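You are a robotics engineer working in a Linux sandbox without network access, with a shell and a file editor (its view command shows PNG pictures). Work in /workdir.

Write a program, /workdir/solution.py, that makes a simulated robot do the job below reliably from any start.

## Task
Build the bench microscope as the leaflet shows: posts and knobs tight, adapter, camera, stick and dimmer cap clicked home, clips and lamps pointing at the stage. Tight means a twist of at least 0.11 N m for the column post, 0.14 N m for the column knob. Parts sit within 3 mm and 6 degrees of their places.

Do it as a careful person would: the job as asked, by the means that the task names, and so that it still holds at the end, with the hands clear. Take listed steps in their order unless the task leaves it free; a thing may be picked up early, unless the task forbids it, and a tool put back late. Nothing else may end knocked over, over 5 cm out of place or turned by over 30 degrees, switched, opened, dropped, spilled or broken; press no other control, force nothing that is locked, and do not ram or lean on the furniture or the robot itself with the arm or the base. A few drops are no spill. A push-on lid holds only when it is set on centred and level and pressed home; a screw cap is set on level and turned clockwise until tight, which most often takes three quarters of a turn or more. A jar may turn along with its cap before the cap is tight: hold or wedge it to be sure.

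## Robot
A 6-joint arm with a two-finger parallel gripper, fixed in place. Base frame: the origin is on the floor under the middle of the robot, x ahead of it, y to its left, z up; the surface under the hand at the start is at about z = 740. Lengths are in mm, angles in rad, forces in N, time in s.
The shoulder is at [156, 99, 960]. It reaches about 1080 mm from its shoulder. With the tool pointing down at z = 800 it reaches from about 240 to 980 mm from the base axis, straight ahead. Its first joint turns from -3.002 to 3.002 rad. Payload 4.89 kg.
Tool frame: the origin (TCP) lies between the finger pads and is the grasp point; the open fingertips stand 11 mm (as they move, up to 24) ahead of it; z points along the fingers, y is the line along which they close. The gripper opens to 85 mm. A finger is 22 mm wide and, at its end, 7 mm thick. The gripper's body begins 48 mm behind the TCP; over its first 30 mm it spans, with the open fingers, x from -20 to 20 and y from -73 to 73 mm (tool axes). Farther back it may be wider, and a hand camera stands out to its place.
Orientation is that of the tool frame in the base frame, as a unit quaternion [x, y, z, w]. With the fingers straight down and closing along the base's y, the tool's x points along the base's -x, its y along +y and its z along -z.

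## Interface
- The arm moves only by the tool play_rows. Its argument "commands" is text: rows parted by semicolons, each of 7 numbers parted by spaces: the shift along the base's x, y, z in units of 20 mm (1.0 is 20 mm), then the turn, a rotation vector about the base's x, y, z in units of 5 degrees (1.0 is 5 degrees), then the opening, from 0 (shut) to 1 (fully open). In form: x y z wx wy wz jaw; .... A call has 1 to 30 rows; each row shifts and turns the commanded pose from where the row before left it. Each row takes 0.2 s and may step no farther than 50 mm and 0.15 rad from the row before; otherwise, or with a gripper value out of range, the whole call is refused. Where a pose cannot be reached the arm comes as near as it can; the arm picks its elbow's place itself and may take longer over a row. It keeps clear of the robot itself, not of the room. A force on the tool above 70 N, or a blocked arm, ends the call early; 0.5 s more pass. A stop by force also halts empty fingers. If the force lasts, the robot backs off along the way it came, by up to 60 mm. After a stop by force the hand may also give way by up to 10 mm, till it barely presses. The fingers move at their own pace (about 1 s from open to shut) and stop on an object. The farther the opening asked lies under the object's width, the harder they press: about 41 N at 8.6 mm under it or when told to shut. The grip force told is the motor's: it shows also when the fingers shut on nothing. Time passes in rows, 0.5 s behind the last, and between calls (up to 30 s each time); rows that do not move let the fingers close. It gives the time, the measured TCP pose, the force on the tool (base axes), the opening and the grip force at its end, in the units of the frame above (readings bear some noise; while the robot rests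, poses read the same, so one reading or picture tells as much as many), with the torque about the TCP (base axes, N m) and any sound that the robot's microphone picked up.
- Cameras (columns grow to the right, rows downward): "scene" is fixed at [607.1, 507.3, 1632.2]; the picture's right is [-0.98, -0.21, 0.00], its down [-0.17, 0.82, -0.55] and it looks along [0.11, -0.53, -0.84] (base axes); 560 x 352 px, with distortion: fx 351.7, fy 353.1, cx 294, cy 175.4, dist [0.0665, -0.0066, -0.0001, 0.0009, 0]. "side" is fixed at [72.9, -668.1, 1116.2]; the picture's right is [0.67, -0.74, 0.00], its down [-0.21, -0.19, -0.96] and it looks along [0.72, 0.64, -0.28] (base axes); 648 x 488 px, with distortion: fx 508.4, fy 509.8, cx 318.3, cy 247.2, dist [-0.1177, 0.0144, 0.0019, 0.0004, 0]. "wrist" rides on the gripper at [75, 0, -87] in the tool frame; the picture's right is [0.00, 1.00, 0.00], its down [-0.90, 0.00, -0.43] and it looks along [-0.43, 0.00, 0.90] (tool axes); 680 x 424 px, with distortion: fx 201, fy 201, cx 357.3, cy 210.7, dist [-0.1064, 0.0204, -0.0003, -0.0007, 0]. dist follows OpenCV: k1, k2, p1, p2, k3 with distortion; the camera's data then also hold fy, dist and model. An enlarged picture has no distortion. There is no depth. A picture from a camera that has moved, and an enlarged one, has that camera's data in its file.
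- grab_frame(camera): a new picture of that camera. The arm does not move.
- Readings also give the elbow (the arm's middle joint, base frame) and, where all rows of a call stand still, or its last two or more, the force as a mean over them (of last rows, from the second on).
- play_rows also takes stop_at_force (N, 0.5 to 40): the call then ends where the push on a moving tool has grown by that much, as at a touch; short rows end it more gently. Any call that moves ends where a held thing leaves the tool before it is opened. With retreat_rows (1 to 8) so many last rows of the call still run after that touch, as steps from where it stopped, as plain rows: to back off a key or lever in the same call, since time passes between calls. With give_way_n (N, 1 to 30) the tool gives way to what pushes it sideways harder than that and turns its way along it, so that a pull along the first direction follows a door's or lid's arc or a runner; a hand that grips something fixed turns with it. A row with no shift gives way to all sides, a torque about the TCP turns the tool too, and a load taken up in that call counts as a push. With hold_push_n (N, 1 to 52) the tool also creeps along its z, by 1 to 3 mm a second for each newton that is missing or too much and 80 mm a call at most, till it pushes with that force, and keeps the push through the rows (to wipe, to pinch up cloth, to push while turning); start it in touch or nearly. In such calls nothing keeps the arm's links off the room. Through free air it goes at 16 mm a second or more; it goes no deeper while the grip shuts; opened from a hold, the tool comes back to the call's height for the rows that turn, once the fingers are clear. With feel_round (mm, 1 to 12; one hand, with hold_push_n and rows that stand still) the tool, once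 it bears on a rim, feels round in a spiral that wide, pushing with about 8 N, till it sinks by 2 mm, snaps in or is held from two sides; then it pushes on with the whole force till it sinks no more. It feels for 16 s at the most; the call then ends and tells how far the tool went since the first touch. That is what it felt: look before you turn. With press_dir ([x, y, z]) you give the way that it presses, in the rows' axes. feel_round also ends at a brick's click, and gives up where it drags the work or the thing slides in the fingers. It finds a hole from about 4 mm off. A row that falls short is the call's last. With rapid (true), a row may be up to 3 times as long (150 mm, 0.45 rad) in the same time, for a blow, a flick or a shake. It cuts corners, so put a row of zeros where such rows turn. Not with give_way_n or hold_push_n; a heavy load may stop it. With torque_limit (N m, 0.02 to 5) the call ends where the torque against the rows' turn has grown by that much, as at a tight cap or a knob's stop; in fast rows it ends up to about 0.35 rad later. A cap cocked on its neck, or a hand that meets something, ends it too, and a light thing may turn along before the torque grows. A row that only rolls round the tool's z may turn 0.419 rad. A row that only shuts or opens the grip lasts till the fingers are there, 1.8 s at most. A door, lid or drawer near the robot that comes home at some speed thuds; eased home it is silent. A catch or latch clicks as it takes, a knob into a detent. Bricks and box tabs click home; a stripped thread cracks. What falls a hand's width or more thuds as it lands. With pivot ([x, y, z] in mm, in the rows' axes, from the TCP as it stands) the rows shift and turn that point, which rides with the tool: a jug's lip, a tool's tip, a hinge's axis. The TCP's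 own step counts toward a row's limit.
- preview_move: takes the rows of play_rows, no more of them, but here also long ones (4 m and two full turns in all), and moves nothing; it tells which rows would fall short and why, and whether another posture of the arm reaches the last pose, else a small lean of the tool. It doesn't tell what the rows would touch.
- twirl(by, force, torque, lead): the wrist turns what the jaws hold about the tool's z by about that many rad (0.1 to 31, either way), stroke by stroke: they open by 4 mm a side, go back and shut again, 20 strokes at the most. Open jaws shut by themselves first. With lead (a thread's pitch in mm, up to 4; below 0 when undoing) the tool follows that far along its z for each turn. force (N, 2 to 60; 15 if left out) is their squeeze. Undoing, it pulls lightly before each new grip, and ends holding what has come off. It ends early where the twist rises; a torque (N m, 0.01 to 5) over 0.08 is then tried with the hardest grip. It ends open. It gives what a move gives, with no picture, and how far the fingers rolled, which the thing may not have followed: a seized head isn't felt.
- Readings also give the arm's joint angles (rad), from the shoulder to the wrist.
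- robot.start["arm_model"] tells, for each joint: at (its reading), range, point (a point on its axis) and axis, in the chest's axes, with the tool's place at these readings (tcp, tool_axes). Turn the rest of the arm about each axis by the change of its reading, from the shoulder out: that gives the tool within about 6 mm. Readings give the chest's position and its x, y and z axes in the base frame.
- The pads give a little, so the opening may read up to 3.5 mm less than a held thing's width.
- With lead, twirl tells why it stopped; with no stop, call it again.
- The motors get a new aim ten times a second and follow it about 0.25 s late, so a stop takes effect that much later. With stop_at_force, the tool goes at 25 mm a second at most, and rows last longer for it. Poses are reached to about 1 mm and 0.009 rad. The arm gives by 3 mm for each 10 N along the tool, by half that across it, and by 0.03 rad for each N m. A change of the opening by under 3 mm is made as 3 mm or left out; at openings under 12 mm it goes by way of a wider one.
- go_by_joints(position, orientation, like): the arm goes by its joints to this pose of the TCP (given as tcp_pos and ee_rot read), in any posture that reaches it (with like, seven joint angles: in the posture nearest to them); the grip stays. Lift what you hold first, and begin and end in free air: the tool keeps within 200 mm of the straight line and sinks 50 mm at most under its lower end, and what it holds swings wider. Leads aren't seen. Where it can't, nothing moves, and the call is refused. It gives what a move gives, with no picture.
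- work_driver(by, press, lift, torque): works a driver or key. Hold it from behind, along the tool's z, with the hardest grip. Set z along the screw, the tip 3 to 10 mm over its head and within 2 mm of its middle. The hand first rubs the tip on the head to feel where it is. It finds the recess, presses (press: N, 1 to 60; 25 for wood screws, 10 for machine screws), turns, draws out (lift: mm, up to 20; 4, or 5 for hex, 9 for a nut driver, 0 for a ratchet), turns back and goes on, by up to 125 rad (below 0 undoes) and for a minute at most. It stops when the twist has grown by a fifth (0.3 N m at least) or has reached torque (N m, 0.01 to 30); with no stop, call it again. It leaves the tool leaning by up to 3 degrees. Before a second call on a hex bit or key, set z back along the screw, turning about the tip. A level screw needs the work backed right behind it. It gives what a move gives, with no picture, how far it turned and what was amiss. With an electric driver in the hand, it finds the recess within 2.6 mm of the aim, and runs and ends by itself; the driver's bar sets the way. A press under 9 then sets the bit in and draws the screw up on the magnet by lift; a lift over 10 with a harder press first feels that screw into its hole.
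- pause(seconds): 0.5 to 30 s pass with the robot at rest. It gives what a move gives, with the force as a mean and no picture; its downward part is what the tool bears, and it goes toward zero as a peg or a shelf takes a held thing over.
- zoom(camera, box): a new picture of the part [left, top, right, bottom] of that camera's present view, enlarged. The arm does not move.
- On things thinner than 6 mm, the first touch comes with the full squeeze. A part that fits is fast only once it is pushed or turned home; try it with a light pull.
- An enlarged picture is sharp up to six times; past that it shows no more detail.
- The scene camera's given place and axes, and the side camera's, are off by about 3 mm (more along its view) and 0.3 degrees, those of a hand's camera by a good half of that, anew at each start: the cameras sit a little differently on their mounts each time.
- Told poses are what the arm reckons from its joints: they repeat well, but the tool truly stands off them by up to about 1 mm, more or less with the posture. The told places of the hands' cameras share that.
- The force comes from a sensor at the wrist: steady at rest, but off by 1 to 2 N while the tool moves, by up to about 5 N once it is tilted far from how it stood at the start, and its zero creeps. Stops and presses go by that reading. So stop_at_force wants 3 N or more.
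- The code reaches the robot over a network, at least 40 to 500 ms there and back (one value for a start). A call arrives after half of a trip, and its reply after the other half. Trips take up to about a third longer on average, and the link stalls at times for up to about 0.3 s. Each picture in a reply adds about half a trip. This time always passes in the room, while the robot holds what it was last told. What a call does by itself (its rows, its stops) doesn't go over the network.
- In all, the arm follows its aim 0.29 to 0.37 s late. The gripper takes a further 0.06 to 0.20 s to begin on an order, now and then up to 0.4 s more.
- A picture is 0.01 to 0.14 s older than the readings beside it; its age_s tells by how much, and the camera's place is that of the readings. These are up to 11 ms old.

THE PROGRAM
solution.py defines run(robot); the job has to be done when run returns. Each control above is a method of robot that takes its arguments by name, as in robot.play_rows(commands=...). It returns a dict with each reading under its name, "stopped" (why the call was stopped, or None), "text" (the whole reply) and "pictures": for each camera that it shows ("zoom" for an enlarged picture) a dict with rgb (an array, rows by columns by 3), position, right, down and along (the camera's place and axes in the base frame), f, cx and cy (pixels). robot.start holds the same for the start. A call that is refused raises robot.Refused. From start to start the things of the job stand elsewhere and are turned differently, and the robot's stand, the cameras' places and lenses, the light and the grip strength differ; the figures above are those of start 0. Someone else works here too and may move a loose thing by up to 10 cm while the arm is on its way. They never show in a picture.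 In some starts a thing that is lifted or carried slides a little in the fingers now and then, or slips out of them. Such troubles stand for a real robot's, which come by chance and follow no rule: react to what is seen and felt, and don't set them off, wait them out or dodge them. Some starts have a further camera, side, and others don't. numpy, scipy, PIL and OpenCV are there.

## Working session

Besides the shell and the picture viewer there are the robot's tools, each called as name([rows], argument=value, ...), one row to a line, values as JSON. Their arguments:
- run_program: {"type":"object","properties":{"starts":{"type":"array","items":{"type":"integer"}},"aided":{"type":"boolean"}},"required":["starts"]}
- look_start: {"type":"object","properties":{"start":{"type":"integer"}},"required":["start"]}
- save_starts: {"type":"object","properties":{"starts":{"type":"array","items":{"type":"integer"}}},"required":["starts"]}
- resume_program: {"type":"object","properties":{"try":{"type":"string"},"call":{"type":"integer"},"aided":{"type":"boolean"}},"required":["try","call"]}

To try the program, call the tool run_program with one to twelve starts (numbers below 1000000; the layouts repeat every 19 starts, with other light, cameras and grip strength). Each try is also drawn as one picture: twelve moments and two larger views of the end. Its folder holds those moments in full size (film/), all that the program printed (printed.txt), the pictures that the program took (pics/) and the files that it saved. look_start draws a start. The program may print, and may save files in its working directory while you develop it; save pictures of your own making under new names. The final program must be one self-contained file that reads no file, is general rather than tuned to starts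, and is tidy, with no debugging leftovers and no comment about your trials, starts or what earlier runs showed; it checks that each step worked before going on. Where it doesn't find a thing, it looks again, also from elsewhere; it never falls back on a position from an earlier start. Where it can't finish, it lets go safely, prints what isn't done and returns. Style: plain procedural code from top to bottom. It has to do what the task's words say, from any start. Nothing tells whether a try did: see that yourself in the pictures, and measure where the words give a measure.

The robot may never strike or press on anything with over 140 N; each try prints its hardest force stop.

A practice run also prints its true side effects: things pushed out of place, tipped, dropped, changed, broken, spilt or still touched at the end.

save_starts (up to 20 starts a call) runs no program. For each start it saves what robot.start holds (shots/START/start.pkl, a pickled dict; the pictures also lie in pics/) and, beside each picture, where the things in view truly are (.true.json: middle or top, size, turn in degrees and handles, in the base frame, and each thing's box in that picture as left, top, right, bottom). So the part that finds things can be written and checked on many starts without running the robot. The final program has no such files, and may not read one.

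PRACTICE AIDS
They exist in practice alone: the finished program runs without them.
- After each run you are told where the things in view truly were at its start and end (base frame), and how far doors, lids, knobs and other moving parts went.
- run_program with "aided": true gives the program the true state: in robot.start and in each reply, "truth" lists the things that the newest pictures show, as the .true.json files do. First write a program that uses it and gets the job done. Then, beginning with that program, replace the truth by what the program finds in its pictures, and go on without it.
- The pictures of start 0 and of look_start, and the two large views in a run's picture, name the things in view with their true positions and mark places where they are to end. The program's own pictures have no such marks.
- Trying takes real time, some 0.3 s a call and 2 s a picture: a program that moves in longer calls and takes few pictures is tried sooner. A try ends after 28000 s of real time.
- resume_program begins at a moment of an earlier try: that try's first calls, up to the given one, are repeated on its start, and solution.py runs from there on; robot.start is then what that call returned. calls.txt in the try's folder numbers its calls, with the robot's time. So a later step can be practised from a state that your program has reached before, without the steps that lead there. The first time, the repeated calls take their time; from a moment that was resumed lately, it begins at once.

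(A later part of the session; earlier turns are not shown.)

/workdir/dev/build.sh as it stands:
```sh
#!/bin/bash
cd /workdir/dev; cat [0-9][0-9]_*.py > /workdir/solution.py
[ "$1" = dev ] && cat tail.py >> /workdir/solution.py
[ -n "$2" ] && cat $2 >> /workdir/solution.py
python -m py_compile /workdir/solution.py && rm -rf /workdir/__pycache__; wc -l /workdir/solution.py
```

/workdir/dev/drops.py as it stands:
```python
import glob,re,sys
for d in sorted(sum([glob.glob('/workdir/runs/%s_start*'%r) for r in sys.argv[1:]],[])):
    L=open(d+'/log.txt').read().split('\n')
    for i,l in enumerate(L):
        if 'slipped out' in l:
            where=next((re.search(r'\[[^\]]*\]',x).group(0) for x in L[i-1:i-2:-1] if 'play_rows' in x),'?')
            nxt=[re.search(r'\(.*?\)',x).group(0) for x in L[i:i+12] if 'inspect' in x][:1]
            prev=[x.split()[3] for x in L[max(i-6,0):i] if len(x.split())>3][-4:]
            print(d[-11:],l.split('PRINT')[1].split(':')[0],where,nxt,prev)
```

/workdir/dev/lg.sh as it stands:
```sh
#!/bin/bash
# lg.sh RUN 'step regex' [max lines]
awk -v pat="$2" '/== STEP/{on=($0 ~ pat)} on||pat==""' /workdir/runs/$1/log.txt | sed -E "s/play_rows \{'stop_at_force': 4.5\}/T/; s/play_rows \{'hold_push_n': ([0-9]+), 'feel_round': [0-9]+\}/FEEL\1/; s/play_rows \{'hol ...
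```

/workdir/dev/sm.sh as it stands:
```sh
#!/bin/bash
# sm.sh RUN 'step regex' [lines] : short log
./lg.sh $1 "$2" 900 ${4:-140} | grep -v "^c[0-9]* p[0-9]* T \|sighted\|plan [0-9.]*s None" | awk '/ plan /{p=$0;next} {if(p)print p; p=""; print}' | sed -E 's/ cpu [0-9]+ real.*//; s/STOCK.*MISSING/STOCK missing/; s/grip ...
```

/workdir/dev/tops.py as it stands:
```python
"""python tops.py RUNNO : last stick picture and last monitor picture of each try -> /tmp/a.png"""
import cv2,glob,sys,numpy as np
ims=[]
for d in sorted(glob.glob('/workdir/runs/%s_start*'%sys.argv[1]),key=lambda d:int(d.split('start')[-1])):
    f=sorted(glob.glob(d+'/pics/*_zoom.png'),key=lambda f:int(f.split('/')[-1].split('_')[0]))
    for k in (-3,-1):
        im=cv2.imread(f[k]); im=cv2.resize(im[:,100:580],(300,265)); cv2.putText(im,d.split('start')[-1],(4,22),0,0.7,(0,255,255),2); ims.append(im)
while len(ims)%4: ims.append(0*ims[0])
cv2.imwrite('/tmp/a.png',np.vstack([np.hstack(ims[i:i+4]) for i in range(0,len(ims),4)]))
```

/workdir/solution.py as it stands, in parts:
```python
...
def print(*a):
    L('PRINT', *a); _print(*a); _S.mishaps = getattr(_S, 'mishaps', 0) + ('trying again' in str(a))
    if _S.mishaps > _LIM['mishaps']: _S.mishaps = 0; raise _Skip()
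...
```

View /tmp/a.png

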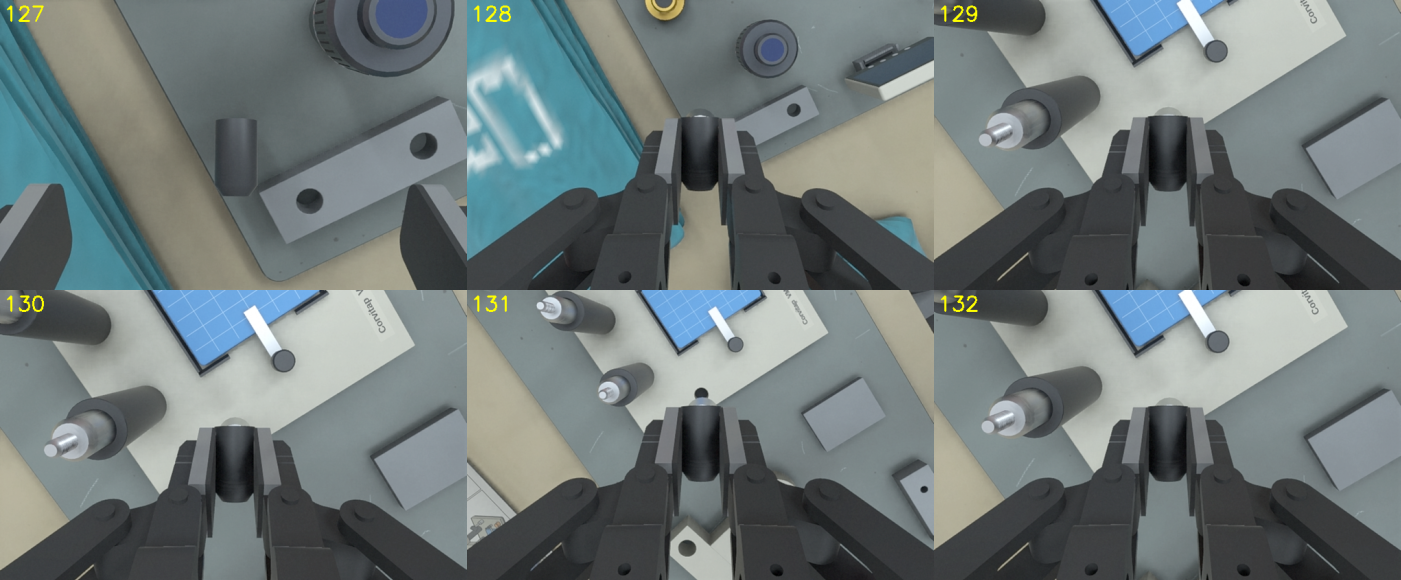

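```bash
cd /workdir/dev; cat resume.txt 2>/dev/null | head -2; cat limits.txt; ./build.sh dev; python -c "
import ast;ast.parse(open('/workdir/solution.py').read());print('ok')"
```

```text
023_start80 8 9
9000 8
2085 /workdir/solution.py
ok
```

run_program(starts=[98,99,100,101,102,103,104,105,106,107])

```text
start 98: the program ran to its end; ended at 2034 s after 989 calls; force stops 0; side effects: none; picture: runs/036_start98/film.png
truly, at the start (base frame, mm): stage plate middle [550.0, 193.0, 760.0], turned -88.0 degrees; stage clip middle [489.0, 365.0, 751.0], turned -73.0 degrees; spacer tube middle [686.0, 323.0, 785.0], turned 24.0 degrees; stage clip middle [481.0, 302.0, 752.0], turned 161.0 degrees; spacer tube middle [483.0, 81.0, 785.0], turned 132.0 degrees; lens arm middle [708.0, 208.0, 765.0], turned -90.0 degrees; ring light middle [655.0, -120.0, 764.0], turned -90.0 degrees; zoom lens middle [819.0, -129.0, 782.0], turned -78.0 degrees; small monitor middle [747.0, -132.0, 787.0], turned -90.0 degrees; side lamp middle [712.0, -211.0, 784.0], turned -77.0 degrees; side lamp middle [796.0, -250.0, 776.0], turned -157.0 degrees; column post middle [755.0, 350.0, 800.0], turned -180.0 degrees; column post middle [755.0, 306.0, 800.0], turned -180.0 degrees; column knob middle [619.0, 373.0, 760.0], turned 48.0 degrees; column knob middle [620.0, 286.0, 760.0], turned -180.0 degrees; mount adapter middle [655.0, -277.0, 759.0], turned -180.0 degrees
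truly, at the end (base frame, mm): stage plate middle [602.0, 29.0, 770.0], turned -90.0 degrees; stage clip middle [604.0, -8.0, 771.0], turned 90.0 degrees; spacer tube middle [689.0, -1.0, 803.0], turned 10.0 degrees; stage clip middle [603.0, 66.0, 771.0], turned -89.0 degrees; spacer tube middle [689.0, 59.0, 803.0], turned 133.0 degrees; lens arm middle [640.0, 44.0, 856.0], turned -90.0 degrees; ring light middle [604.0, 30.0, 854.0], turned -61.0 degrees; zoom lens middle [604.0, 30.0, 868.0], turned -78.0 degrees; small monitor middle [664.0, 88.0, 899.0], turned -90.0 degrees; side lamp middle [650.0, -43.0, 790.0], turned 124.0 degrees; side lamp middle [650.0, 101.0, 790.0], turned -123.0 degrees; column post middle [689.0, -1.0, 819.0], turned 109.0 degrees; column post middle [689.0, 59.0, 819.0], turned 169.0 degrees; column knob middle [689.0, 59.0, 872.0], turned 26.0 degrees; column knob middle [689.0, -1.0, 872.0], turned 156.0 degrees; mount adapter middle [603.0, 30.0, 913.0], turned 178.0 degrees
adapter: the fingers did not close on the adapter; trying again
The microscope is built.

start 99: the program ran to its end; ended at 2110 s after 1023 calls; force stops 0; side effects: none; picture: runs/036_start99/film.png
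truly, at the start (base frame, mm): stage plate middle [550.0, 143.0, 760.0], turned -88.0 degrees; stage clip middle [562.0, 310.0, 753.0], turned 127.0 degrees; spacer tube middle [668.0, 341.0, 777.0], turned -89.0 degrees; stage clip middle [483.0, 273.0, 754.0], turned 71.0 degrees; spacer tube middle [489.0, 67.0, 785.0], turned 129.0 degrees; lens arm middle [708.0, 158.0, 765.0], turned -90.0 degrees; ring light middle [786.0, -45.0, 764.0], turned 91.0 degrees; zoom lens middle [639.0, -196.0, 790.0], turned 129.0 degrees; small monitor middle [747.0, -182.0, 787.0], turned -90.0 degrees; side lamp middle [802.0, -207.0, 776.0], turned -68.0 degrees; side lamp middle [784.0, -349.0, 784.0], turned -48.0 degrees; column post middle [755.0, 300.0, 800.0], turned 180.0 degrees; column post middle [755.0, 256.0, 800.0], turned 180.0 degrees; column knob middle [620.0, 296.0, 760.0], turned 180.0 degrees; column knob middle [704.0, 267.0, 760.0], turned -75.0 degrees; mount adapter middle [646.0, -311.0, 759.0], turned -34.0 degrees
truly, at the end (base frame, mm): stage plate middle [603.0, -22.0, 770.0], turned -90.0 degrees; stage clip middle [603.0, 16.0, 771.0], turned -90.0 degrees; spacer tube middle [689.0, 8.0, 803.0], turned -150.0 degrees; stage clip middle [603.0, -59.0, 771.0], turned 89.0 degrees; spacer tube middle [689.0, -52.0, 803.0], turned 143.0 degrees; lens arm middle [640.0, -8.0, 856.0], turned -90.0 degrees; ring light middle [604.0, -22.0, 854.0], turned 31.0 degrees; zoom lens middle [605.0, -22.0, 868.0], turned 144.0 degrees; small monitor middle [664.0, 37.0, 898.0], turned -90.0 degrees; side lamp middle [650.0, -95.0, 790.0], turned 123.0 degrees; side lamp middle [649.0, 50.0, 790.0], turned -123.0 degrees; column post middle [689.0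, -52.0, 819.0], turned 110.0 degrees; column post middle [689.0, 8.0, 819.0], turned 156.0 degrees; column knob middle [689.0, -52.0, 872.0], turned 155.0 degrees; column knob middle [689.0, 8.0, 872.0], turned -173.0 degrees; mount adapter middle [603.0, -22.0, 913.0], turned -3.0 degrees
stage clip: the stage clip slipped out of the fingers; trying again
stage clip: the stage clip slipped out of the fingers; trying again
The microscope is built.

start 100: the program ran to its end; ended at 2006 s after 835 calls; force stops 0; side effects: none; picture: runs/036_start100/film.png
truly, at the start (base frame, mm): stage plate middle [600.0, 193.0, 760.0], turned -88.0 degrees; stage clip middle [596.0, 373.0, 751.0], turned -58.0 degrees; spacer tube middle [872.0, 382.0, 777.0], turned 36.0 degrees; stage clip middle [535.0, 270.0, 753.0], turned 78.0 degrees; spacer tube middle [860.0, 184.0, 777.0], turned -25.0 degrees; lens arm middle [758.0, 208.0, 765.0], turned -90.0 degrees; ring light middle [858.0, -163.0, 760.0], turned 83.0 degrees; zoom lens middle [745.0, -223.0, 790.0], turned -173.0 degrees; small monitor middle [797.0, -132.0, 787.0], turned -90.0 degrees; side lamp middle [798.0, -222.0, 786.0], turned -180.0 degrees; side lamp middle [798.0, -282.0, 786.0], turned 180.0 degrees; column post middle [805.0, 350.0, 800.0], turned -180.0 degrees; column post middle [805.0, 306.0, 800.0], turned -180.0 degrees; column knob middle [724.0, 314.0, 760.0], turned 0.0 degrees; column knob middle [624.0, 277.0, 760.0], turned -8.0 degrees; mount adapter middle [631.0, -257.0, 759.0], turned 86.0 degrees
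truly, at the end (base frame, mm): stage plate middle [653.0, 27.0, 770.0], turned -90.0 degrees; stage clip middle [653.0, -10.0, 771.0], turned 89.0 degrees; spacer tube middle [739.0, 57.0, 803.0], turned -10.0 degrees; stage clip middle [652.0, 65.0, 771.0], turned -91.0 degrees; spacer tube middle [739.0, -3.0, 803.0], turned -115.0 degrees; lens arm middle [690.0, 42.0, 856.0], turned -90.0 degrees; ring light middle [653.0, 27.0, 854.0], turned -144.0 degrees; zoom lens middle [653.0, 26.0, 868.0], turned -158.0 degrees; small monitor middle [713.0, 87.0, 898.0], turned -90.0 degrees; side lamp middle [700.0, -45.0, 790.0], turned 123.0 degrees; side lamp middle [699.0, 100.0, 790.0], turned -123.0 degrees; column post middle [739.0, -3.0, 819.0], turned 110.0 degrees; column post middle [739.0, 57.0, 819.0], turned 171.0 degrees; column knob middle [739.0, 57.0, 872.0], turned 6.0 degrees; column knob middle [739.0, -3.0, 872.0], turned -33.0 degrees; mount adapter middle [652.0, 26.0, 913.0], turned 101.0 degrees
The microscope is built.

start 101: the program ran to its end; ended at 2040 s after 962 calls; force stops 0; side effects: none; picture: runs/036_start101/film.png
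truly, at the start (base frame, mm): stage plate middle [700.0, 93.0, 760.0], turned -88.0 degrees; stage clip middle [721.0, 280.0, 752.0], turned -90.0 degrees; spacer tube middle [959.0, 278.0, 777.0], turned 25.0 degrees; stage clip middle [731.0, 196.0, 753.0], turned -131.0 degrees; spacer tube middle [640.0, 236.0, 785.0], turned -180.0 degrees; lens arm middle [858.0, 108.0, 765.0], turned -90.0 degrees; ring light middle [957.0, -171.0, 760.0], turned -180.0 degrees; zoom lens middle [797.0, -241.0, 790.0], turned 109.0 degrees; small monitor middle [897.0, -232.0, 787.0], turned -90.0 degrees; side lamp middle [936.0, -243.0, 784.0], turned 159.0 degrees; side lamp middle [953.0, -366.0, 776.0], turned -7.0 degrees; column post middle [905.0, 250.0, 800.0], turned -180.0 degrees; column post middle [905.0, 206.0, 800.0], turned -180.0 degrees; column knob middle [857.0, 288.0, 752.0], turned -171.0 degrees; column knob middle [770.0, 186.0, 760.0], turned -180.0 degrees; mount adapter middle [748.0, -349.0, 759.0], turned -19.0 degrees
truly, at the end (base frame, mm): stage plate middle [752.0, -71.0, 770.0], turned -90.0 degrees; stage clip middle [754.0, -108.0, 771.0], turned 87.0 degrees; spacer tube middle [839.0, -100.0, 803.0], turned -80.0 degrees; stage clip middle [753.0, -34.0, 771.0], turned -86.0 degrees; spacer tube middle [839.0, -40.0, 803.0], turned 164.0 degrees; lens arm middle [790.0, -55.0, 856.0], turned -91.0 degrees; ring light middle [754.0, -69.0, 854.0], turned -61.0 degrees; zoom lens middle [754.0, -69.0, 868.0], turned 125.0 degrees; small monitor middle [812.0, -11.0, 899.0], turned -91.0 degrees; side lamp middle [799.0, 1.0, 790.0], turned -124.0 degrees; side lamp middle [800.0, -143.0, 790.0], turned 122.0 degrees; column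 post middle [839.0, -101.0, 819.0], turned 114.0 degrees; column post middle [839.0, -41.0, 819.0], turned 174.0 degrees; column knob middle [839.0, -41.0, 872.0], turned -165.0 degrees; column knob middle [839.0, -101.0, 872.0], turned -174.0 degrees; mount adapter middle [753.0, -69.0, 913.0], turned -17.0 degrees
stage clip: something is in the way of the fingers at the stage clip; trying again
The microscope is built.

start 102: the program ran to its end; ended at 2114 s after 1131 calls; force stops 0; side effects: none; picture: runs/036_start102/film.png
truly, at the start (base frame, mm): stage plate middle [550.0, 193.0, 760.0], turned -88.0 degrees; stage clip middle [607.0, 341.0, 753.0], turned -153.0 degrees; spacer tube middle [699.0, 435.0, 753.0], turned -178.0 degrees; stage clip middle [495.0, 305.0, 753.0], turned 67.0 degrees; spacer tube middle [707.0, 297.0, 785.0], turned -6.0 degrees; lens arm middle [708.0, 208.0, 765.0], turned -90.0 degrees; ring light middle [806.0, 5.0, 761.0], turned 9.0 degrees; zoom lens middle [655.0, -204.0, 790.0], turned -90.0 degrees; small monitor middle [747.0, -132.0, 787.0], turned -90.0 degrees; side lamp middle [748.0, -222.0, 786.0], turned 180.0 degrees; side lamp middle [702.0, -256.0, 784.0], turned 121.0 degrees; column post middle [755.0, 350.0, 800.0], turned 180.0 degrees; column post middle [755.0, 306.0, 800.0], turned 180.0 degrees; column knob middle [652.0, 393.0, 753.0], turned -175.0 degrees; column knob middle [620.0, 286.0, 760.0], turned 180.0 degrees; mount adapter middle [626.0, -293.0, 759.0], turned -61.0 degrees
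truly, at the end (base frame, mm): stage plate middle [602.0, 27.0, 770.0], turned -90.0 degrees; stage clip middle [602.0, -9.0, 771.0], turned 90.0 degrees; spacer tube middle [688.0, 57.0, 803.0], turned 165.0 degrees; stage clip middle [602.0, 64.0, 771.0], turned -90.0 degrees; spacer tube middle [688.0, -3.0, 803.0], turned -18.0 degrees; lens arm middle [639.0, 42.0, 856.0], turned -90.0 degrees; ring light middle [604.0, 27.0, 854.0], turned 29.0 degrees; zoom lens middle [604.0, 27.0, 868.0], turned -75.0 degrees; small monitor middle [663.0, 87.0, 899.0], turned -90.0 degrees; side lamp middle [649.0, -44.0, 790.0], turned 123.0 degrees; side lamp middle [649.0, 100.0, 790.0], turned -123.0 degrees; column post middle [688.0, -3.0, 819.0], turned 111.0 degrees; column post middle [688.0, 57.0, 819.0], turned 174.0 degrees; column knob middle [688.0, 57.0, 872.0], turned 112.0 degrees; column knob middle [688.0, -3.0, 872.0], turned 156.0 degrees; mount adapter middle [603.0, 27.0, 913.0], turned -31.0 degrees
stage clip: the fingers did not close on the stage clip; trying again
stage clip: the fingers did not close on the stage clip; trying again
ring light: the ring light slipped out of the fingers; trying again
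The microscope is built.

start 103: the program ran to its end; ended at 2130 s after 991 calls; force stops 0; side effects: none; picture: runs/036_start103/film.png
truly, at the start (base frame, mm): stage plate middle [600.0, 93.0, 760.0], turned -88.0 degrees; stage clip middle [536.0, 242.0, 756.0], turned -34.0 degrees; spacer tube middle [860.0, 281.0, 777.0], turned 179.0 degrees; stage clip middle [586.0, 180.0, 761.0], turned 56.0 degrees; spacer tube middle [734.0, 329.0, 753.0], turned -1.0 degrees; lens arm middle [758.0, 108.0, 765.0], turned -90.0 degrees; ring light middle [824.0, -91.0, 764.0], turned -91.0 degrees; zoom lens middle [683.0, -380.0, 790.0], turned 117.0 degrees; small monitor middle [797.0, -232.0, 787.0], turned -90.0 degrees; side lamp middle [750.0, -304.0, 784.0], turned -103.0 degrees; side lamp middle [745.0, -348.0, 784.0], turned -170.0 degrees; column post middle [805.0, 250.0, 800.0], turned 180.0 degrees; column post middle [805.0, 206.0, 800.0], turned 180.0 degrees; column knob middle [629.0, 233.0, 760.0], turned -100.0 degrees; column knob middle [670.0, 186.0, 760.0], turned 180.0 degrees; mount adapter middle [618.0, -397.0, 759.0], turned -98.0 degrees
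truly, at the end (base frame, mm): stage plate middle [652.0, -72.0, 770.0], turned -90.0 degrees; stage clip middle [652.0, -35.0, 771.0], turned -90.0 degrees; spacer tube middle [738.0, -101.0, 803.0], turned 75.0 degrees; stage clip middle [652.0, -109.0, 771.0], turned 91.0 degrees; spacer tube middle [738.0, -42.0, 803.0], turned 166.0 degrees; lens arm middle [689.0, -57.0, 856.0], turned -90.0 degrees; ring light middle [652.0, -72.0, 854.0], turned -150.0 degrees; zoom lens middle [652.0, -72.0, 868.0], turned 153.0 degrees; small monitor middle [712.0, -12.0, 899.0], turned -90.0 degrees; side lamp middle [699.0, 1.0, 790.0], turned -123.0 degrees; side lamp middle [699.0, -144.0, 790.0], turned 123.0 degrees; column post middle [738.0, -101.0, 819.0], turned 110.0 degrees; column post middle [738.0, -41.0, 819.0], turned 162.0 degrees; column knob middle [738.0, -41.0, 872.0], turned -140.0 degrees; column knob middle [738.0, -101.0, 872.0], turned 171.0 degrees; mount adapter middle [651.0, -72.0, 913.0], turned -82.0 degrees
stage clip: the stage clip slipped out of the fingers; trying again
column post: the column post slipped out of the fingers; trying again
The microscope is built.

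start 104: the program ran to its end; ended at 1774 s after 943 calls; force stops 0; side effects: none; picture: runs/036_start104/film.png
truly, at the start (base frame, mm): stage plate middle [550.0, 143.0, 760.0], turned -88.0 degrees; stage clip middle [489.0, 309.0, 751.0], turned -47.0 degrees; spacer tube middle [825.0, 98.0, 777.0], turned 21.0 degrees; stage clip middle [551.0, 279.0, 753.0], turned 120.0 degrees; spacer tube middle [707.0, 279.0, 785.0], turned 139.0 degrees; lens arm middle [708.0, 158.0, 765.0], turned -90.0 degrees; ring light middle [770.0, -85.0, 764.0], turned 142.0 degrees; zoom lens middle [593.0, -328.0, 790.0], turned 124.0 degrees; small monitor middle [747.0, -182.0, 787.0], turned -90.0 degrees; side lamp middle [789.0, -207.0, 784.0], turned 6.0 degrees; side lamp middle [810.0, -298.0, 776.0], turned 57.0 degrees; column post middle [755.0, 300.0, 800.0], turned 180.0 degrees; column post middle [755.0, 256.0, 800.0], turned 180.0 degrees; column knob middle [613.0, 350.0, 753.0], turned 26.0 degrees; column knob middle [620.0, 236.0, 760.0], turned 180.0 degrees; mount adapter middle [689.0, -324.0, 759.0], turned 43.0 degrees
truly, at the end (base frame, mm): stage plate middle [602.0, -24.0, 770.0], turned -90.0 degrees; stage clip middle [602.0, 14.0, 771.0], turned -90.0 degrees; spacer tube middle [688.0, 7.0, 803.0], turned 5.0 degrees; stage clip middle [602.0, -61.0, 771.0], turned 90.0 degrees; spacer tube middle [689.0, -54.0, 803.0], turned 35.0 degrees; lens arm middle [639.0, -9.0, 856.0], turned -89.0 degrees; ring light middle [602.0, -25.0, 854.0], turned 113.0 degrees; zoom lens middle [602.0, -25.0, 868.0], turned 154.0 degrees; small monitor middle [662.0, 35.0, 898.0], turned -89.0 degrees; side lamp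 middle [649.0, -96.0, 790.0], turned 123.0 degrees; side lamp middle [649.0, 49.0, 790.0], turned -122.0 degrees; column post middle [688.0, -53.0, 819.0], turned 111.0 degrees; column post middle [688.0, 7.0, 819.0], turned 156.0 degrees; column knob middle [688.0, 7.0, 872.0], turned -40.0 degrees; column knob middle [688.0, -53.0, 872.0], turned 167.0 degrees; mount adapter middle [601.0, -25.0, 913.0], turned 72.0 degrees
The microscope is built.

start 105: the program ran to its end; ended at 1889 s after 1008 calls; force stops 0; side effects: none; picture: runs/036_start105/film.png
truly, at the start (base frame, mm): stage plate middle [650.0, 93.0, 760.0], turned -88.0 degrees; stage clip middle [648.0, 259.0, 753.0], turned 128.0 degrees; spacer tube middle [746.0, 229.0, 785.0], turned 77.0 degrees; stage clip middle [554.0, 186.0, 748.0], turned 118.0 degrees; spacer tube middle [863.0, -1.0, 785.0], turned 118.0 degrees; lens arm middle [808.0, 108.0, 765.0], turned -90.0 degrees; ring light middle [744.0, -221.0, 764.0], turned -91.0 degrees; zoom lens middle [738.0, -294.0, 790.0], turned 34.0 degrees; small monitor middle [847.0, -232.0, 787.0], turned -90.0 degrees; side lamp middle [921.0, -254.0, 776.0], turned 83.0 degrees; side lamp middle [894.0, -437.0, 755.0], turned -130.0 degrees; column post middle [855.0, 250.0, 800.0], turned 180.0 degrees; column post middle [855.0, 206.0, 800.0], turned 180.0 degrees; column knob middle [729.0, 277.0, 760.0], turned 81.0 degrees; column knob middle [694.0, 229.0, 760.0], turned 94.0 degrees; mount adapter middle [748.0, -367.0, 759.0], turned -178.0 degrees
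truly, at the end (base frame, mm): stage plate middle [703.0, -72.0, 770.0], turned -90.0 degrees; stage clip middle [703.0, -34.0, 771.0], turned -90.0 degrees; spacer tube middle [789.0, -102.0, 803.0], turned 46.0 degrees; stage clip middle [703.0, -110.0, 771.0], turned 90.0 degrees; spacer tube middle [789.0, -42.0, 803.0], turned 44.0 degrees; lens arm middle [740.0, -57.0, 856.0], turned -90.0 degrees; ring light middle [703.0, -71.0, 854.0], turned -46.0 degrees; zoom lens middle [703.0, -71.0, 868.0], turned 50.0 degrees; small monitor middle [764.0, -12.0, 899.0], turned -90.0 degrees; side lamp middle [749.0, -144.0, 790.0], turned 123.0 degrees; side lamp middle [750.0, 0.0, 790.0], turned -123.0 degrees; column post middle [789.0, -102.0, 819.0], turned 110.0 degrees; column post middle [789.0, -42.0, 819.0], turned 169.0 degrees; column knob middle [789.0, -42.0, 872.0], turned 7.0 degrees; column knob middle [789.0, -102.0, 872.0], turned 71.0 degrees; mount adapter middle [702.0, -71.0, 913.0], turned -164.0 degrees
stage clip: the fingers did not close on the stage clip; trying again
The microscope is built.

start 106: the program ran to its end; ended at 1869 s after 972 calls; force stops 0; side effects: none; picture: runs/036_start106/film.png
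truly, at the start (base frame, mm): stage plate middle [550.0, 143.0, 760.0], turned -88.0 degrees; stage clip middle [539.0, 343.0, 747.0], turned 28.0 degrees; spacer tube middle [482.0, 268.0, 785.0], turned 78.0 degrees; stage clip middle [537.0, 212.0, 753.0], turned 168.0 degrees; spacer tube middle [824.0, 80.0, 777.0], turned 31.0 degrees; lens arm middle [708.0, 158.0, 765.0], turned -90.0 degrees; ring light middle [655.0, -170.0, 764.0], turned -90.0 degrees; zoom lens middle [655.0, -254.0, 790.0], turned -90.0 degrees; small monitor middle [747.0, -182.0, 787.0], turned -90.0 degrees; side lamp middle [782.0, -239.0, 784.0], turned 89.0 degrees; side lamp middle [717.0, -355.0, 784.0], turned 75.0 degrees; column post middle [755.0, 300.0, 800.0], turned 180.0 degrees; column post middle [755.0, 256.0, 800.0], turned 180.0 degrees; column knob middle [626.0, 316.0, 760.0], turned -120.0 degrees; column knob middle [597.0, 248.0, 760.0], turned 20.0 degrees; mount adapter middle [594.0, -323.0, 759.0], turned -131.0 degrees
truly, at the end (base frame, mm): stage plate middle [602.0, -22.0, 770.0], turned -90.0 degrees; stage clip middle [602.0, -60.0, 771.0], turned 90.0 degrees; spacer tube middle [688.0, -52.0, 803.0], turned 33.0 degrees; stage clip middle [602.0, 15.0, 771.0], turned -90.0 degrees; spacer tube middle [688.0, 8.0, 803.0], turned -60.0 degrees; lens arm middle [639.0, -7.0, 856.0], turned -90.0 degrees; ring light middle [603.0, -22.0, 854.0], turned -60.0 degrees; zoom lens middle [603.0, -22.0, 868.0], turned -74.0 degrees; small monitor middle [663.0, 37.0, 899.0], turned -90.0 degrees; side lamp middle [649.0, -94.0, 790.0], turned 123.0 degrees; side lamp middle [649.0, 50.0, 790.0], turned -124.0 degrees; column post middle [688.0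, -52.0, 819.0], turned 110.0 degrees; column post middle [688.0, 8.0, 819.0], turned 155.0 degrees; column knob middle [688.0, 8.0, 872.0], turned -172.0 degrees; column knob middle [688.0, -52.0, 872.0], turned -14.0 degrees; mount adapter middle [602.0, -22.0, 913.0], turned -99.0 degrees
adapter: the fingers did not close on the adapter; trying again
The microscope is built.

start 107: the program ran to its end; ended at 1905 s after 876 calls; force stops 0; side effects: none; picture: runs/036_start107/film.png
truly, at the start (base frame, mm): stage plate middle [600.0, 43.0, 760.0], turned -88.0 degrees; stage clip middle [590.0, 188.0, 767.0], turned 0.0 degrees; spacer tube middle [528.0, 239.0, 777.0], turned -77.0 degrees; stage clip middle [570.0, 108.0, 753.0], turned 143.0 degrees; spacer tube middle [875.0, 113.0, 777.0], turned -144.0 degrees; lens arm middle [758.0, 58.0, 765.0], turned -90.0 degrees; ring light middle [820.0, -162.0, 764.0], turned -138.0 degrees; zoom lens middle [705.0, -305.0, 790.0], turned 41.0 degrees; small monitor middle [797.0, -282.0, 787.0], turned -90.0 degrees; side lamp middle [849.0, -371.0, 776.0], turned -107.0 degrees; side lamp middle [761.0, -430.0, 784.0], turned -160.0 degrees; column post middle [805.0, 200.0, 800.0], turned -180.0 degrees; column post middle [805.0, 156.0, 800.0], turned -180.0 degrees; column knob middle [687.0, 213.0, 760.0], turned 46.0 degrees; column knob middle [642.0, 146.0, 760.0], turned -69.0 degrees; mount adapter middle [650.0, -423.0, 759.0], turned -17.0 degrees
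truly, at the end (base frame, mm): stage plate middle [652.0, -123.0, 770.0], turned -90.0 degrees; stage clip middle [652.0, -160.0, 771.0], turned 90.0 degrees; spacer tube middle [739.0, -93.0, 803.0], turned -122.0 degrees; stage clip middle [652.0, -86.0, 771.0], turned -90.0 degrees; spacer tube middle [739.0, -153.0, 803.0], turned 127.0 degrees; lens arm middle [689.0, -108.0, 856.0], turned -90.0 degrees; ring light middle [652.0, -124.0, 854.0], turned -17.0 degrees; zoom lens middle [652.0, -125.0, 868.0], turned 42.0 degrees; small monitor middle [712.0, -64.0, 898.0], turned -90.0 degrees; side lamp middle [700.0, -50.0, 790.0], turned -122.0 degrees; side lamp middle [700.0, -195.0, 790.0], turned 123.0 degrees; column post middle [738.0, -152.0, 819.0], turned 93.0 degrees; column post middle [739.0, -92.0, 819.0], turned 155.0 degrees; column knob middle [738.0, -92.0, 872.0], turned -16.0 degrees; column knob middle [738.0, -152.0, 872.0], turned -152.0 degrees; mount adapter middle [651.0, -125.0, 913.0], turned -1.0 degrees
The microscope is built.
```

```bash
cd /workdir/dev; export OMP_NUM_THREADS=1; for s in 98 99 100 101 102 103 104 105 106 107; do f=../runs/036_start$s/log.txt; echo "$s snaps $(grep -c "snap" $f) tight $(grep -c 'torque asked' $f) thud $(grep -c thud $f) $(grep -o 'mem [0-9]*' $f | tail -1)"; done; python tops.py 036; grep -n "STEP\|misfit" ../runs/036_start101/log.txt | grep -A3 "clip" | cut -c1-150 | grep -v "^--"
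```

```text
98 snaps 4 tight 4 thud 0 mem 306
99 snaps 4 tight 4 thud 0 mem 315
100 snaps 4 tight 4 thud 0 mem 331
101 snaps 4 tight 4 thud 0 mem 331
102 snaps 4 tight 4 thud 0 mem 316
103 snaps 4 tight 4 thud 0 mem 321
104 snaps 4 tight 4 thud 0 mem 308
105 snaps 4 tight 4 thud 0 mem 316
106 snaps 4 tight 4 thud 0 mem 301
107 snaps 4 tight 4 thud 0 mem 301
31: 286 c148 p52 == STEP 2 stage clip cpu 43 real 400 mem 266
55: 433 c221 p69 inspect True 0.77 (-17.7 -51.4 -9.7 t0 y86) moved 1.4 misfit 0.0 0.3 0.0 -3.6
56: 433 c221 p69 == STEP 3 stage clip cpu 47 real 524 mem 300
73: 635 c324 p107 inspect True 0.76 (-17.8 52.3 -10.2 t0 y-87) moved 1.1 misfit 0.0 -0.2 0.0 3.1
74: 635 c324 p107 == STEP 4 column post cpu 64 real 702 mem 316
87: 784 c363 p116 inspect True 0.64 (69.0 -29.2 -0.1 t0 y-80) moved 1.7 misfit 0.0 -0.1 0.0 0.0
142:1188 c547 p161 == STEP 22 stage clip cpu 85 real 1722 mem 331
143:1196 c552 p163 inspect True 0.75 (-17.4 -50.7 -9.3 t0 y86) moved 0.9 misfit 0.0 0.7 0.0 -3.6
144:1196 c552 p163 == STEP 23 stage clip cpu 85 real 1729 mem 331
145:1202 c556 p165 inspect True 0.76 (-18.1 52.8 -9.5 t0 y-86) moved 0.9 misfit 0.0 0.5 0.0 3.6
146:1202 c556 p165 == STEP 28 side lamp cpu 85 real 1735 mem 331
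147:1207 c560 p167 inspect True 0.61 (31.2 -72.8 -11.1 t1 y122) moved 0.8 misfit 0.0 -0.1 1.2 -1.2
257:1990 c932 p258 == STEP 42 stage clip cpu 116 real 2997 mem 331
258:1997 c936 p260 inspect True 0.74 (-16.9 -50.1 -9.9 t0 y87) moved 0.9 misfit 0.2 0.1 0.0 -3.2
259:1997 c936 p260 == STEP 43 stage clip cpu 117 real 3004 mem 331
260:2006 c941 p262 inspect True 0.74 (-17.5 52.8 -10.0 t0 y-86) moved 0.8 misfit 0.0 0.0 0.0 3.6
261:2006 c941 p262 == STEP 48 side lamp cpu 117 real 3015 mem 331
262:2016 c947 p264 inspect True 0.67 (31.7 -72.4 -11.4 t1 y122) moved 0.6 misfit 0.3 -0.4 1.2 -0.9
```

View /tmp/a.png

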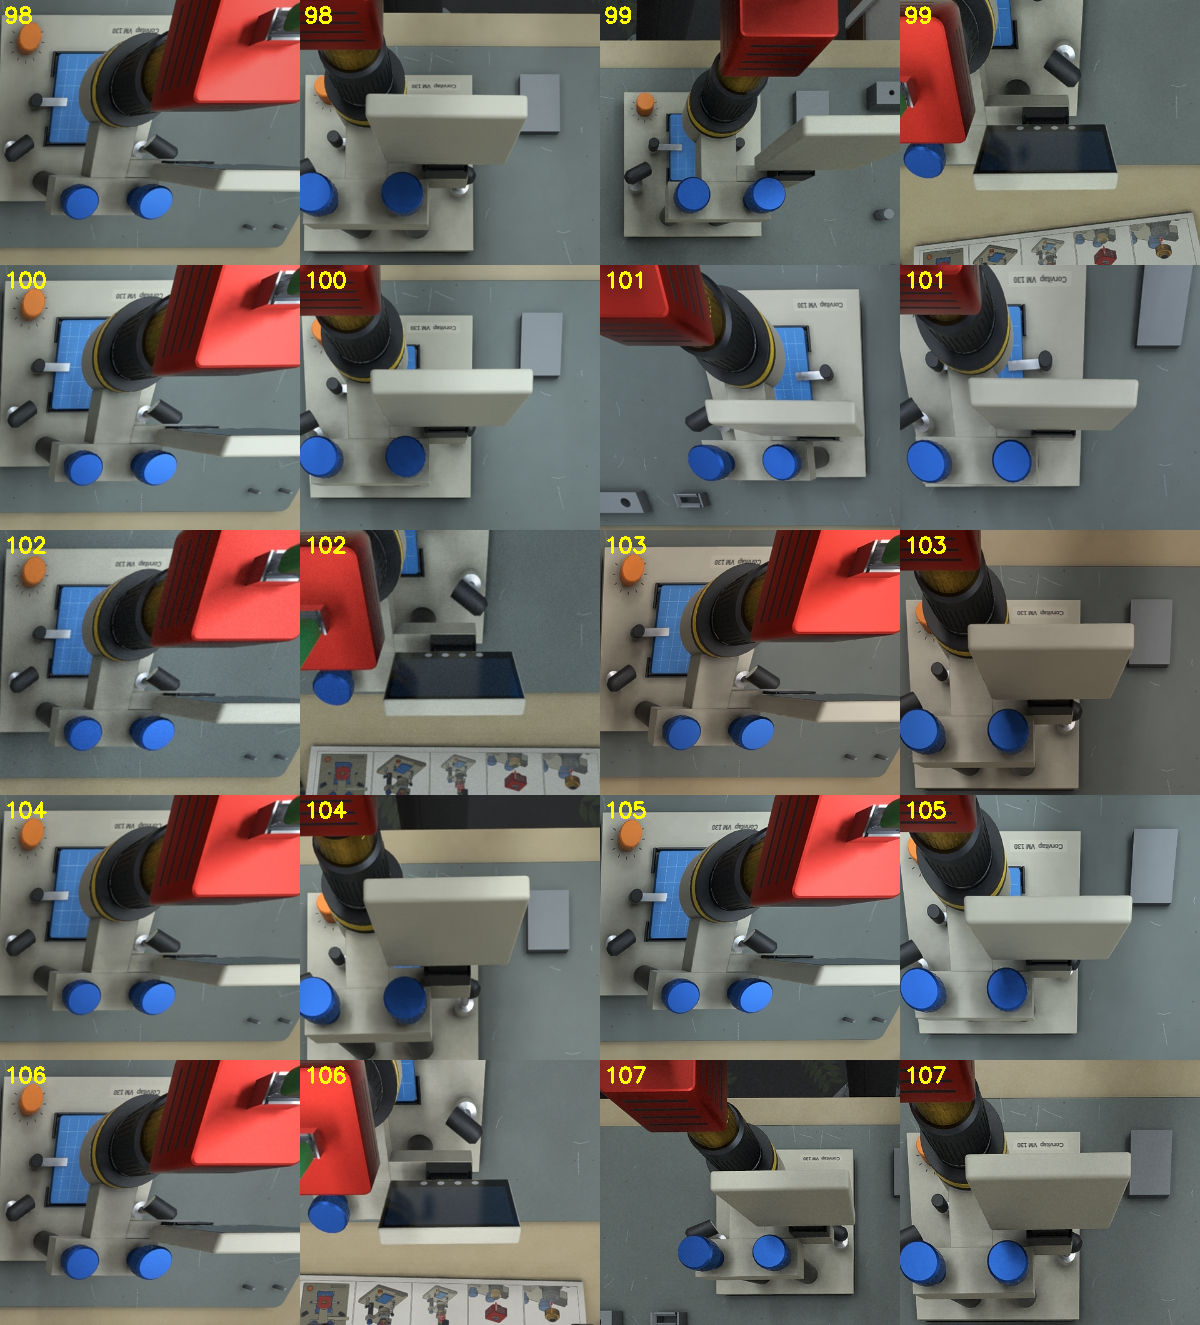

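```bash
cd /workdir/dev; export OMP_NUM_THREADS=1; python drops.py 036; ./sm.sh 036_start99 'STEP [23] ' 50 170
```

```text
36_start102  ring light [192.4 -22.5  34.5] ['(195.8 -26.9 -26.2 t0 y8)'] ['inspect', 'plan', 'picked', 'play_rows']
36_start103  stage clip [  0.6  58.  110.9] ['(-17.6 51.9 -9.4 t0 y-84)'] ['plan', 'picked', 'grip', 'play_rows']
36_start103  column post [134.9 278.2 161.7] ['(135.2 278.7 -17.8 t0 y5)'] ['inspect', 'plan', 'picked', 'play_rows']
036_start99  stage clip [ -54.7 -252.4  130.5] ['(-82.0 -254.3 -10.9 t90 y-159)'] ['plan', 'picked', 'grip', 'play_rows']
036_start99  stage clip [ -56.9 -257.4   70.1] ['(-65.3 -244.4 -14.1 t81 y44)'] ['plan', 'picked', 'grip', 'play_rows']
c131 p48 == STEP 2 stage clip
c137 p51 inspect True 0.68 (-128.5 276.2 -5.6 t119 y70) moved 1.2 
c137 p51 plan 0.4s cost 9.8 w6 lean 270 tilt 30/4 at [ -0. -21.4 -4.6] to (-43.4 -225.0 -11.5 t90 y-144)
c145 p52 picked w 6.0 q0.73 s1.00 [-1. -0.2 -0. ] err [ 0.1 0. -0.2]
c148 p53 grip ok w6.0 q0.65 [-0.1 0.1 -0.1] [ 0. -0.1 0.1]
c153 p54 grip ok w6.0 q0.32 [0. 0.1 0. ] [ 0.1 0.1 -0. ]
c164 p57 inspect True 0.68 (-42.2 -225.2 -11.0 t90 y-144) moved 1.8 
c164 p57 plan 0.2s cost 11.8 w13 lean 330 tilt 60/30 at [ -0. -16.7 43.4] to (-18.0 -52.0 -10.0 t0 y90)
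c172 p58 picked w 12.7 q0.72 s1.00 [ 0.3 -0.4 0. ] err [ 0.5 0. -0.6]
c175 p59 grip ok w12.7 q0.68 [-0.2 -0.3 -0.1] [ 1.7 0.5 -1.6]
c179 p60 grip ok w12.7 q0.67 [-0.3 -0.4 -0.2] [ 0.9 0. -0.5]
c185 p61 sink True off [0.6 0.5 0.6] F [-1.3 0.1 5.8]
c192 p63 inspect True 0.76 (-17.9 -51.9 -9.3 t0 y89) moved 0.8 misfit 0.0 0.7 0.0 -1.3
c192 p63 == STEP 3 stage clip
c198 p66 inspect True 0.69 (-61.3 311.8 -11.3 t90 y127) moved 0.8 
c198 p66 plan 0.4s cost 9.8 w31 lean 97 tilt 12/12 at [-2.3 21. 15.5] to (-67.2 -244.9 -11.5 t90 y44)
c206 p67 picked w 30.8 q0.82 s1.00 [-0.6 -0. -0.1] err [0.2 0. 0.3]
c209 p68 grip ok w30.8 q0.82 [ 0. -0.4 -0. ] [ 1. -0.2 0.4]
c210 p68  [ -54.7 -252.4 130.5] F [-0.1, -0.1, 1.1] w 0.0 the held thing left the tool; the command
c210 p68 PRINT stage clip: the stage clip slipped out of the fingers
c261 p93 STOCK cpu 14 cap:0.82 plate:0.91 clip:0.76 clip:0.58 arm:0.69 camera:0.60 monitor:0.65 light:0.71 lens:0.72 tube:0.79 tube:0.80 adapter:0.76 knob:0.74 knob:0.70 
c267 p96 inspect True 0.67 (-82.0 -254.3 -10.9 t90 y-159) moved 0.4 
c267 p96 plan 0.2s cost 6.1 w31 lean 277 tilt 3/3 at [-2.7 20.3 15.5] to (-67.2 -244.9 -11.5 t90 y44)
c275 p97 picked w 30.8 q0.80 s1.00 [-0.1 0.3 -0. ] err [0.1 0. 0.1]
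c278 p98 grip ok w30.8 q0.73 [-0.1 -0.1 -0. ] [-0.3 -0.2 0.3]
c280 p98 PRINT stage clip: the stage clip slipped out of the fingers
c331 p123 STOCK cpu 14 cap:0.82 plate:0.91 clip:0.76 clip:0.58 arm:0.70 camera:0.60 monitor:0.69 light:0.66 lens:0.71 tube:0.80 tube:0.77 adapter:0.71 knob:0.75 knob:0.67
c337 p126 inspect True 0.69 (-65.3 -244.4 -14.1 t81 y44) moved 0.6 
c337 p126 plan 0.3s cost 11.3 w13 lean 322 tilt 44/38 at [-4.6 17.3 41.5] to (-18.0 52.0 -10.0 t0 y-90)
c345 p127 picked w 12.7 q0.74 s1.00 [ 0.1 -0.2 -0. ] err [ 0.2 0. -0.7]
c348 p128 grip ok w12.7 q0.78 [0.2 0.3 0.2] [ 1.2 0.1 -1.6]
c353 p129 grip ok w12.7 q0.78 [ 0.2 -0.1 0.1] [ 0. -0.1 -0.4]
c359 p130 sink True off [0.2 0.4 0.7] F [-1.9 -0.7 5.3]
c367 p132 inspect True 0.77 (-17.9 52.6 -9.5 t0 y-90) moved 0.7 misfit 0.0 0.5 0.0 -0.1
```

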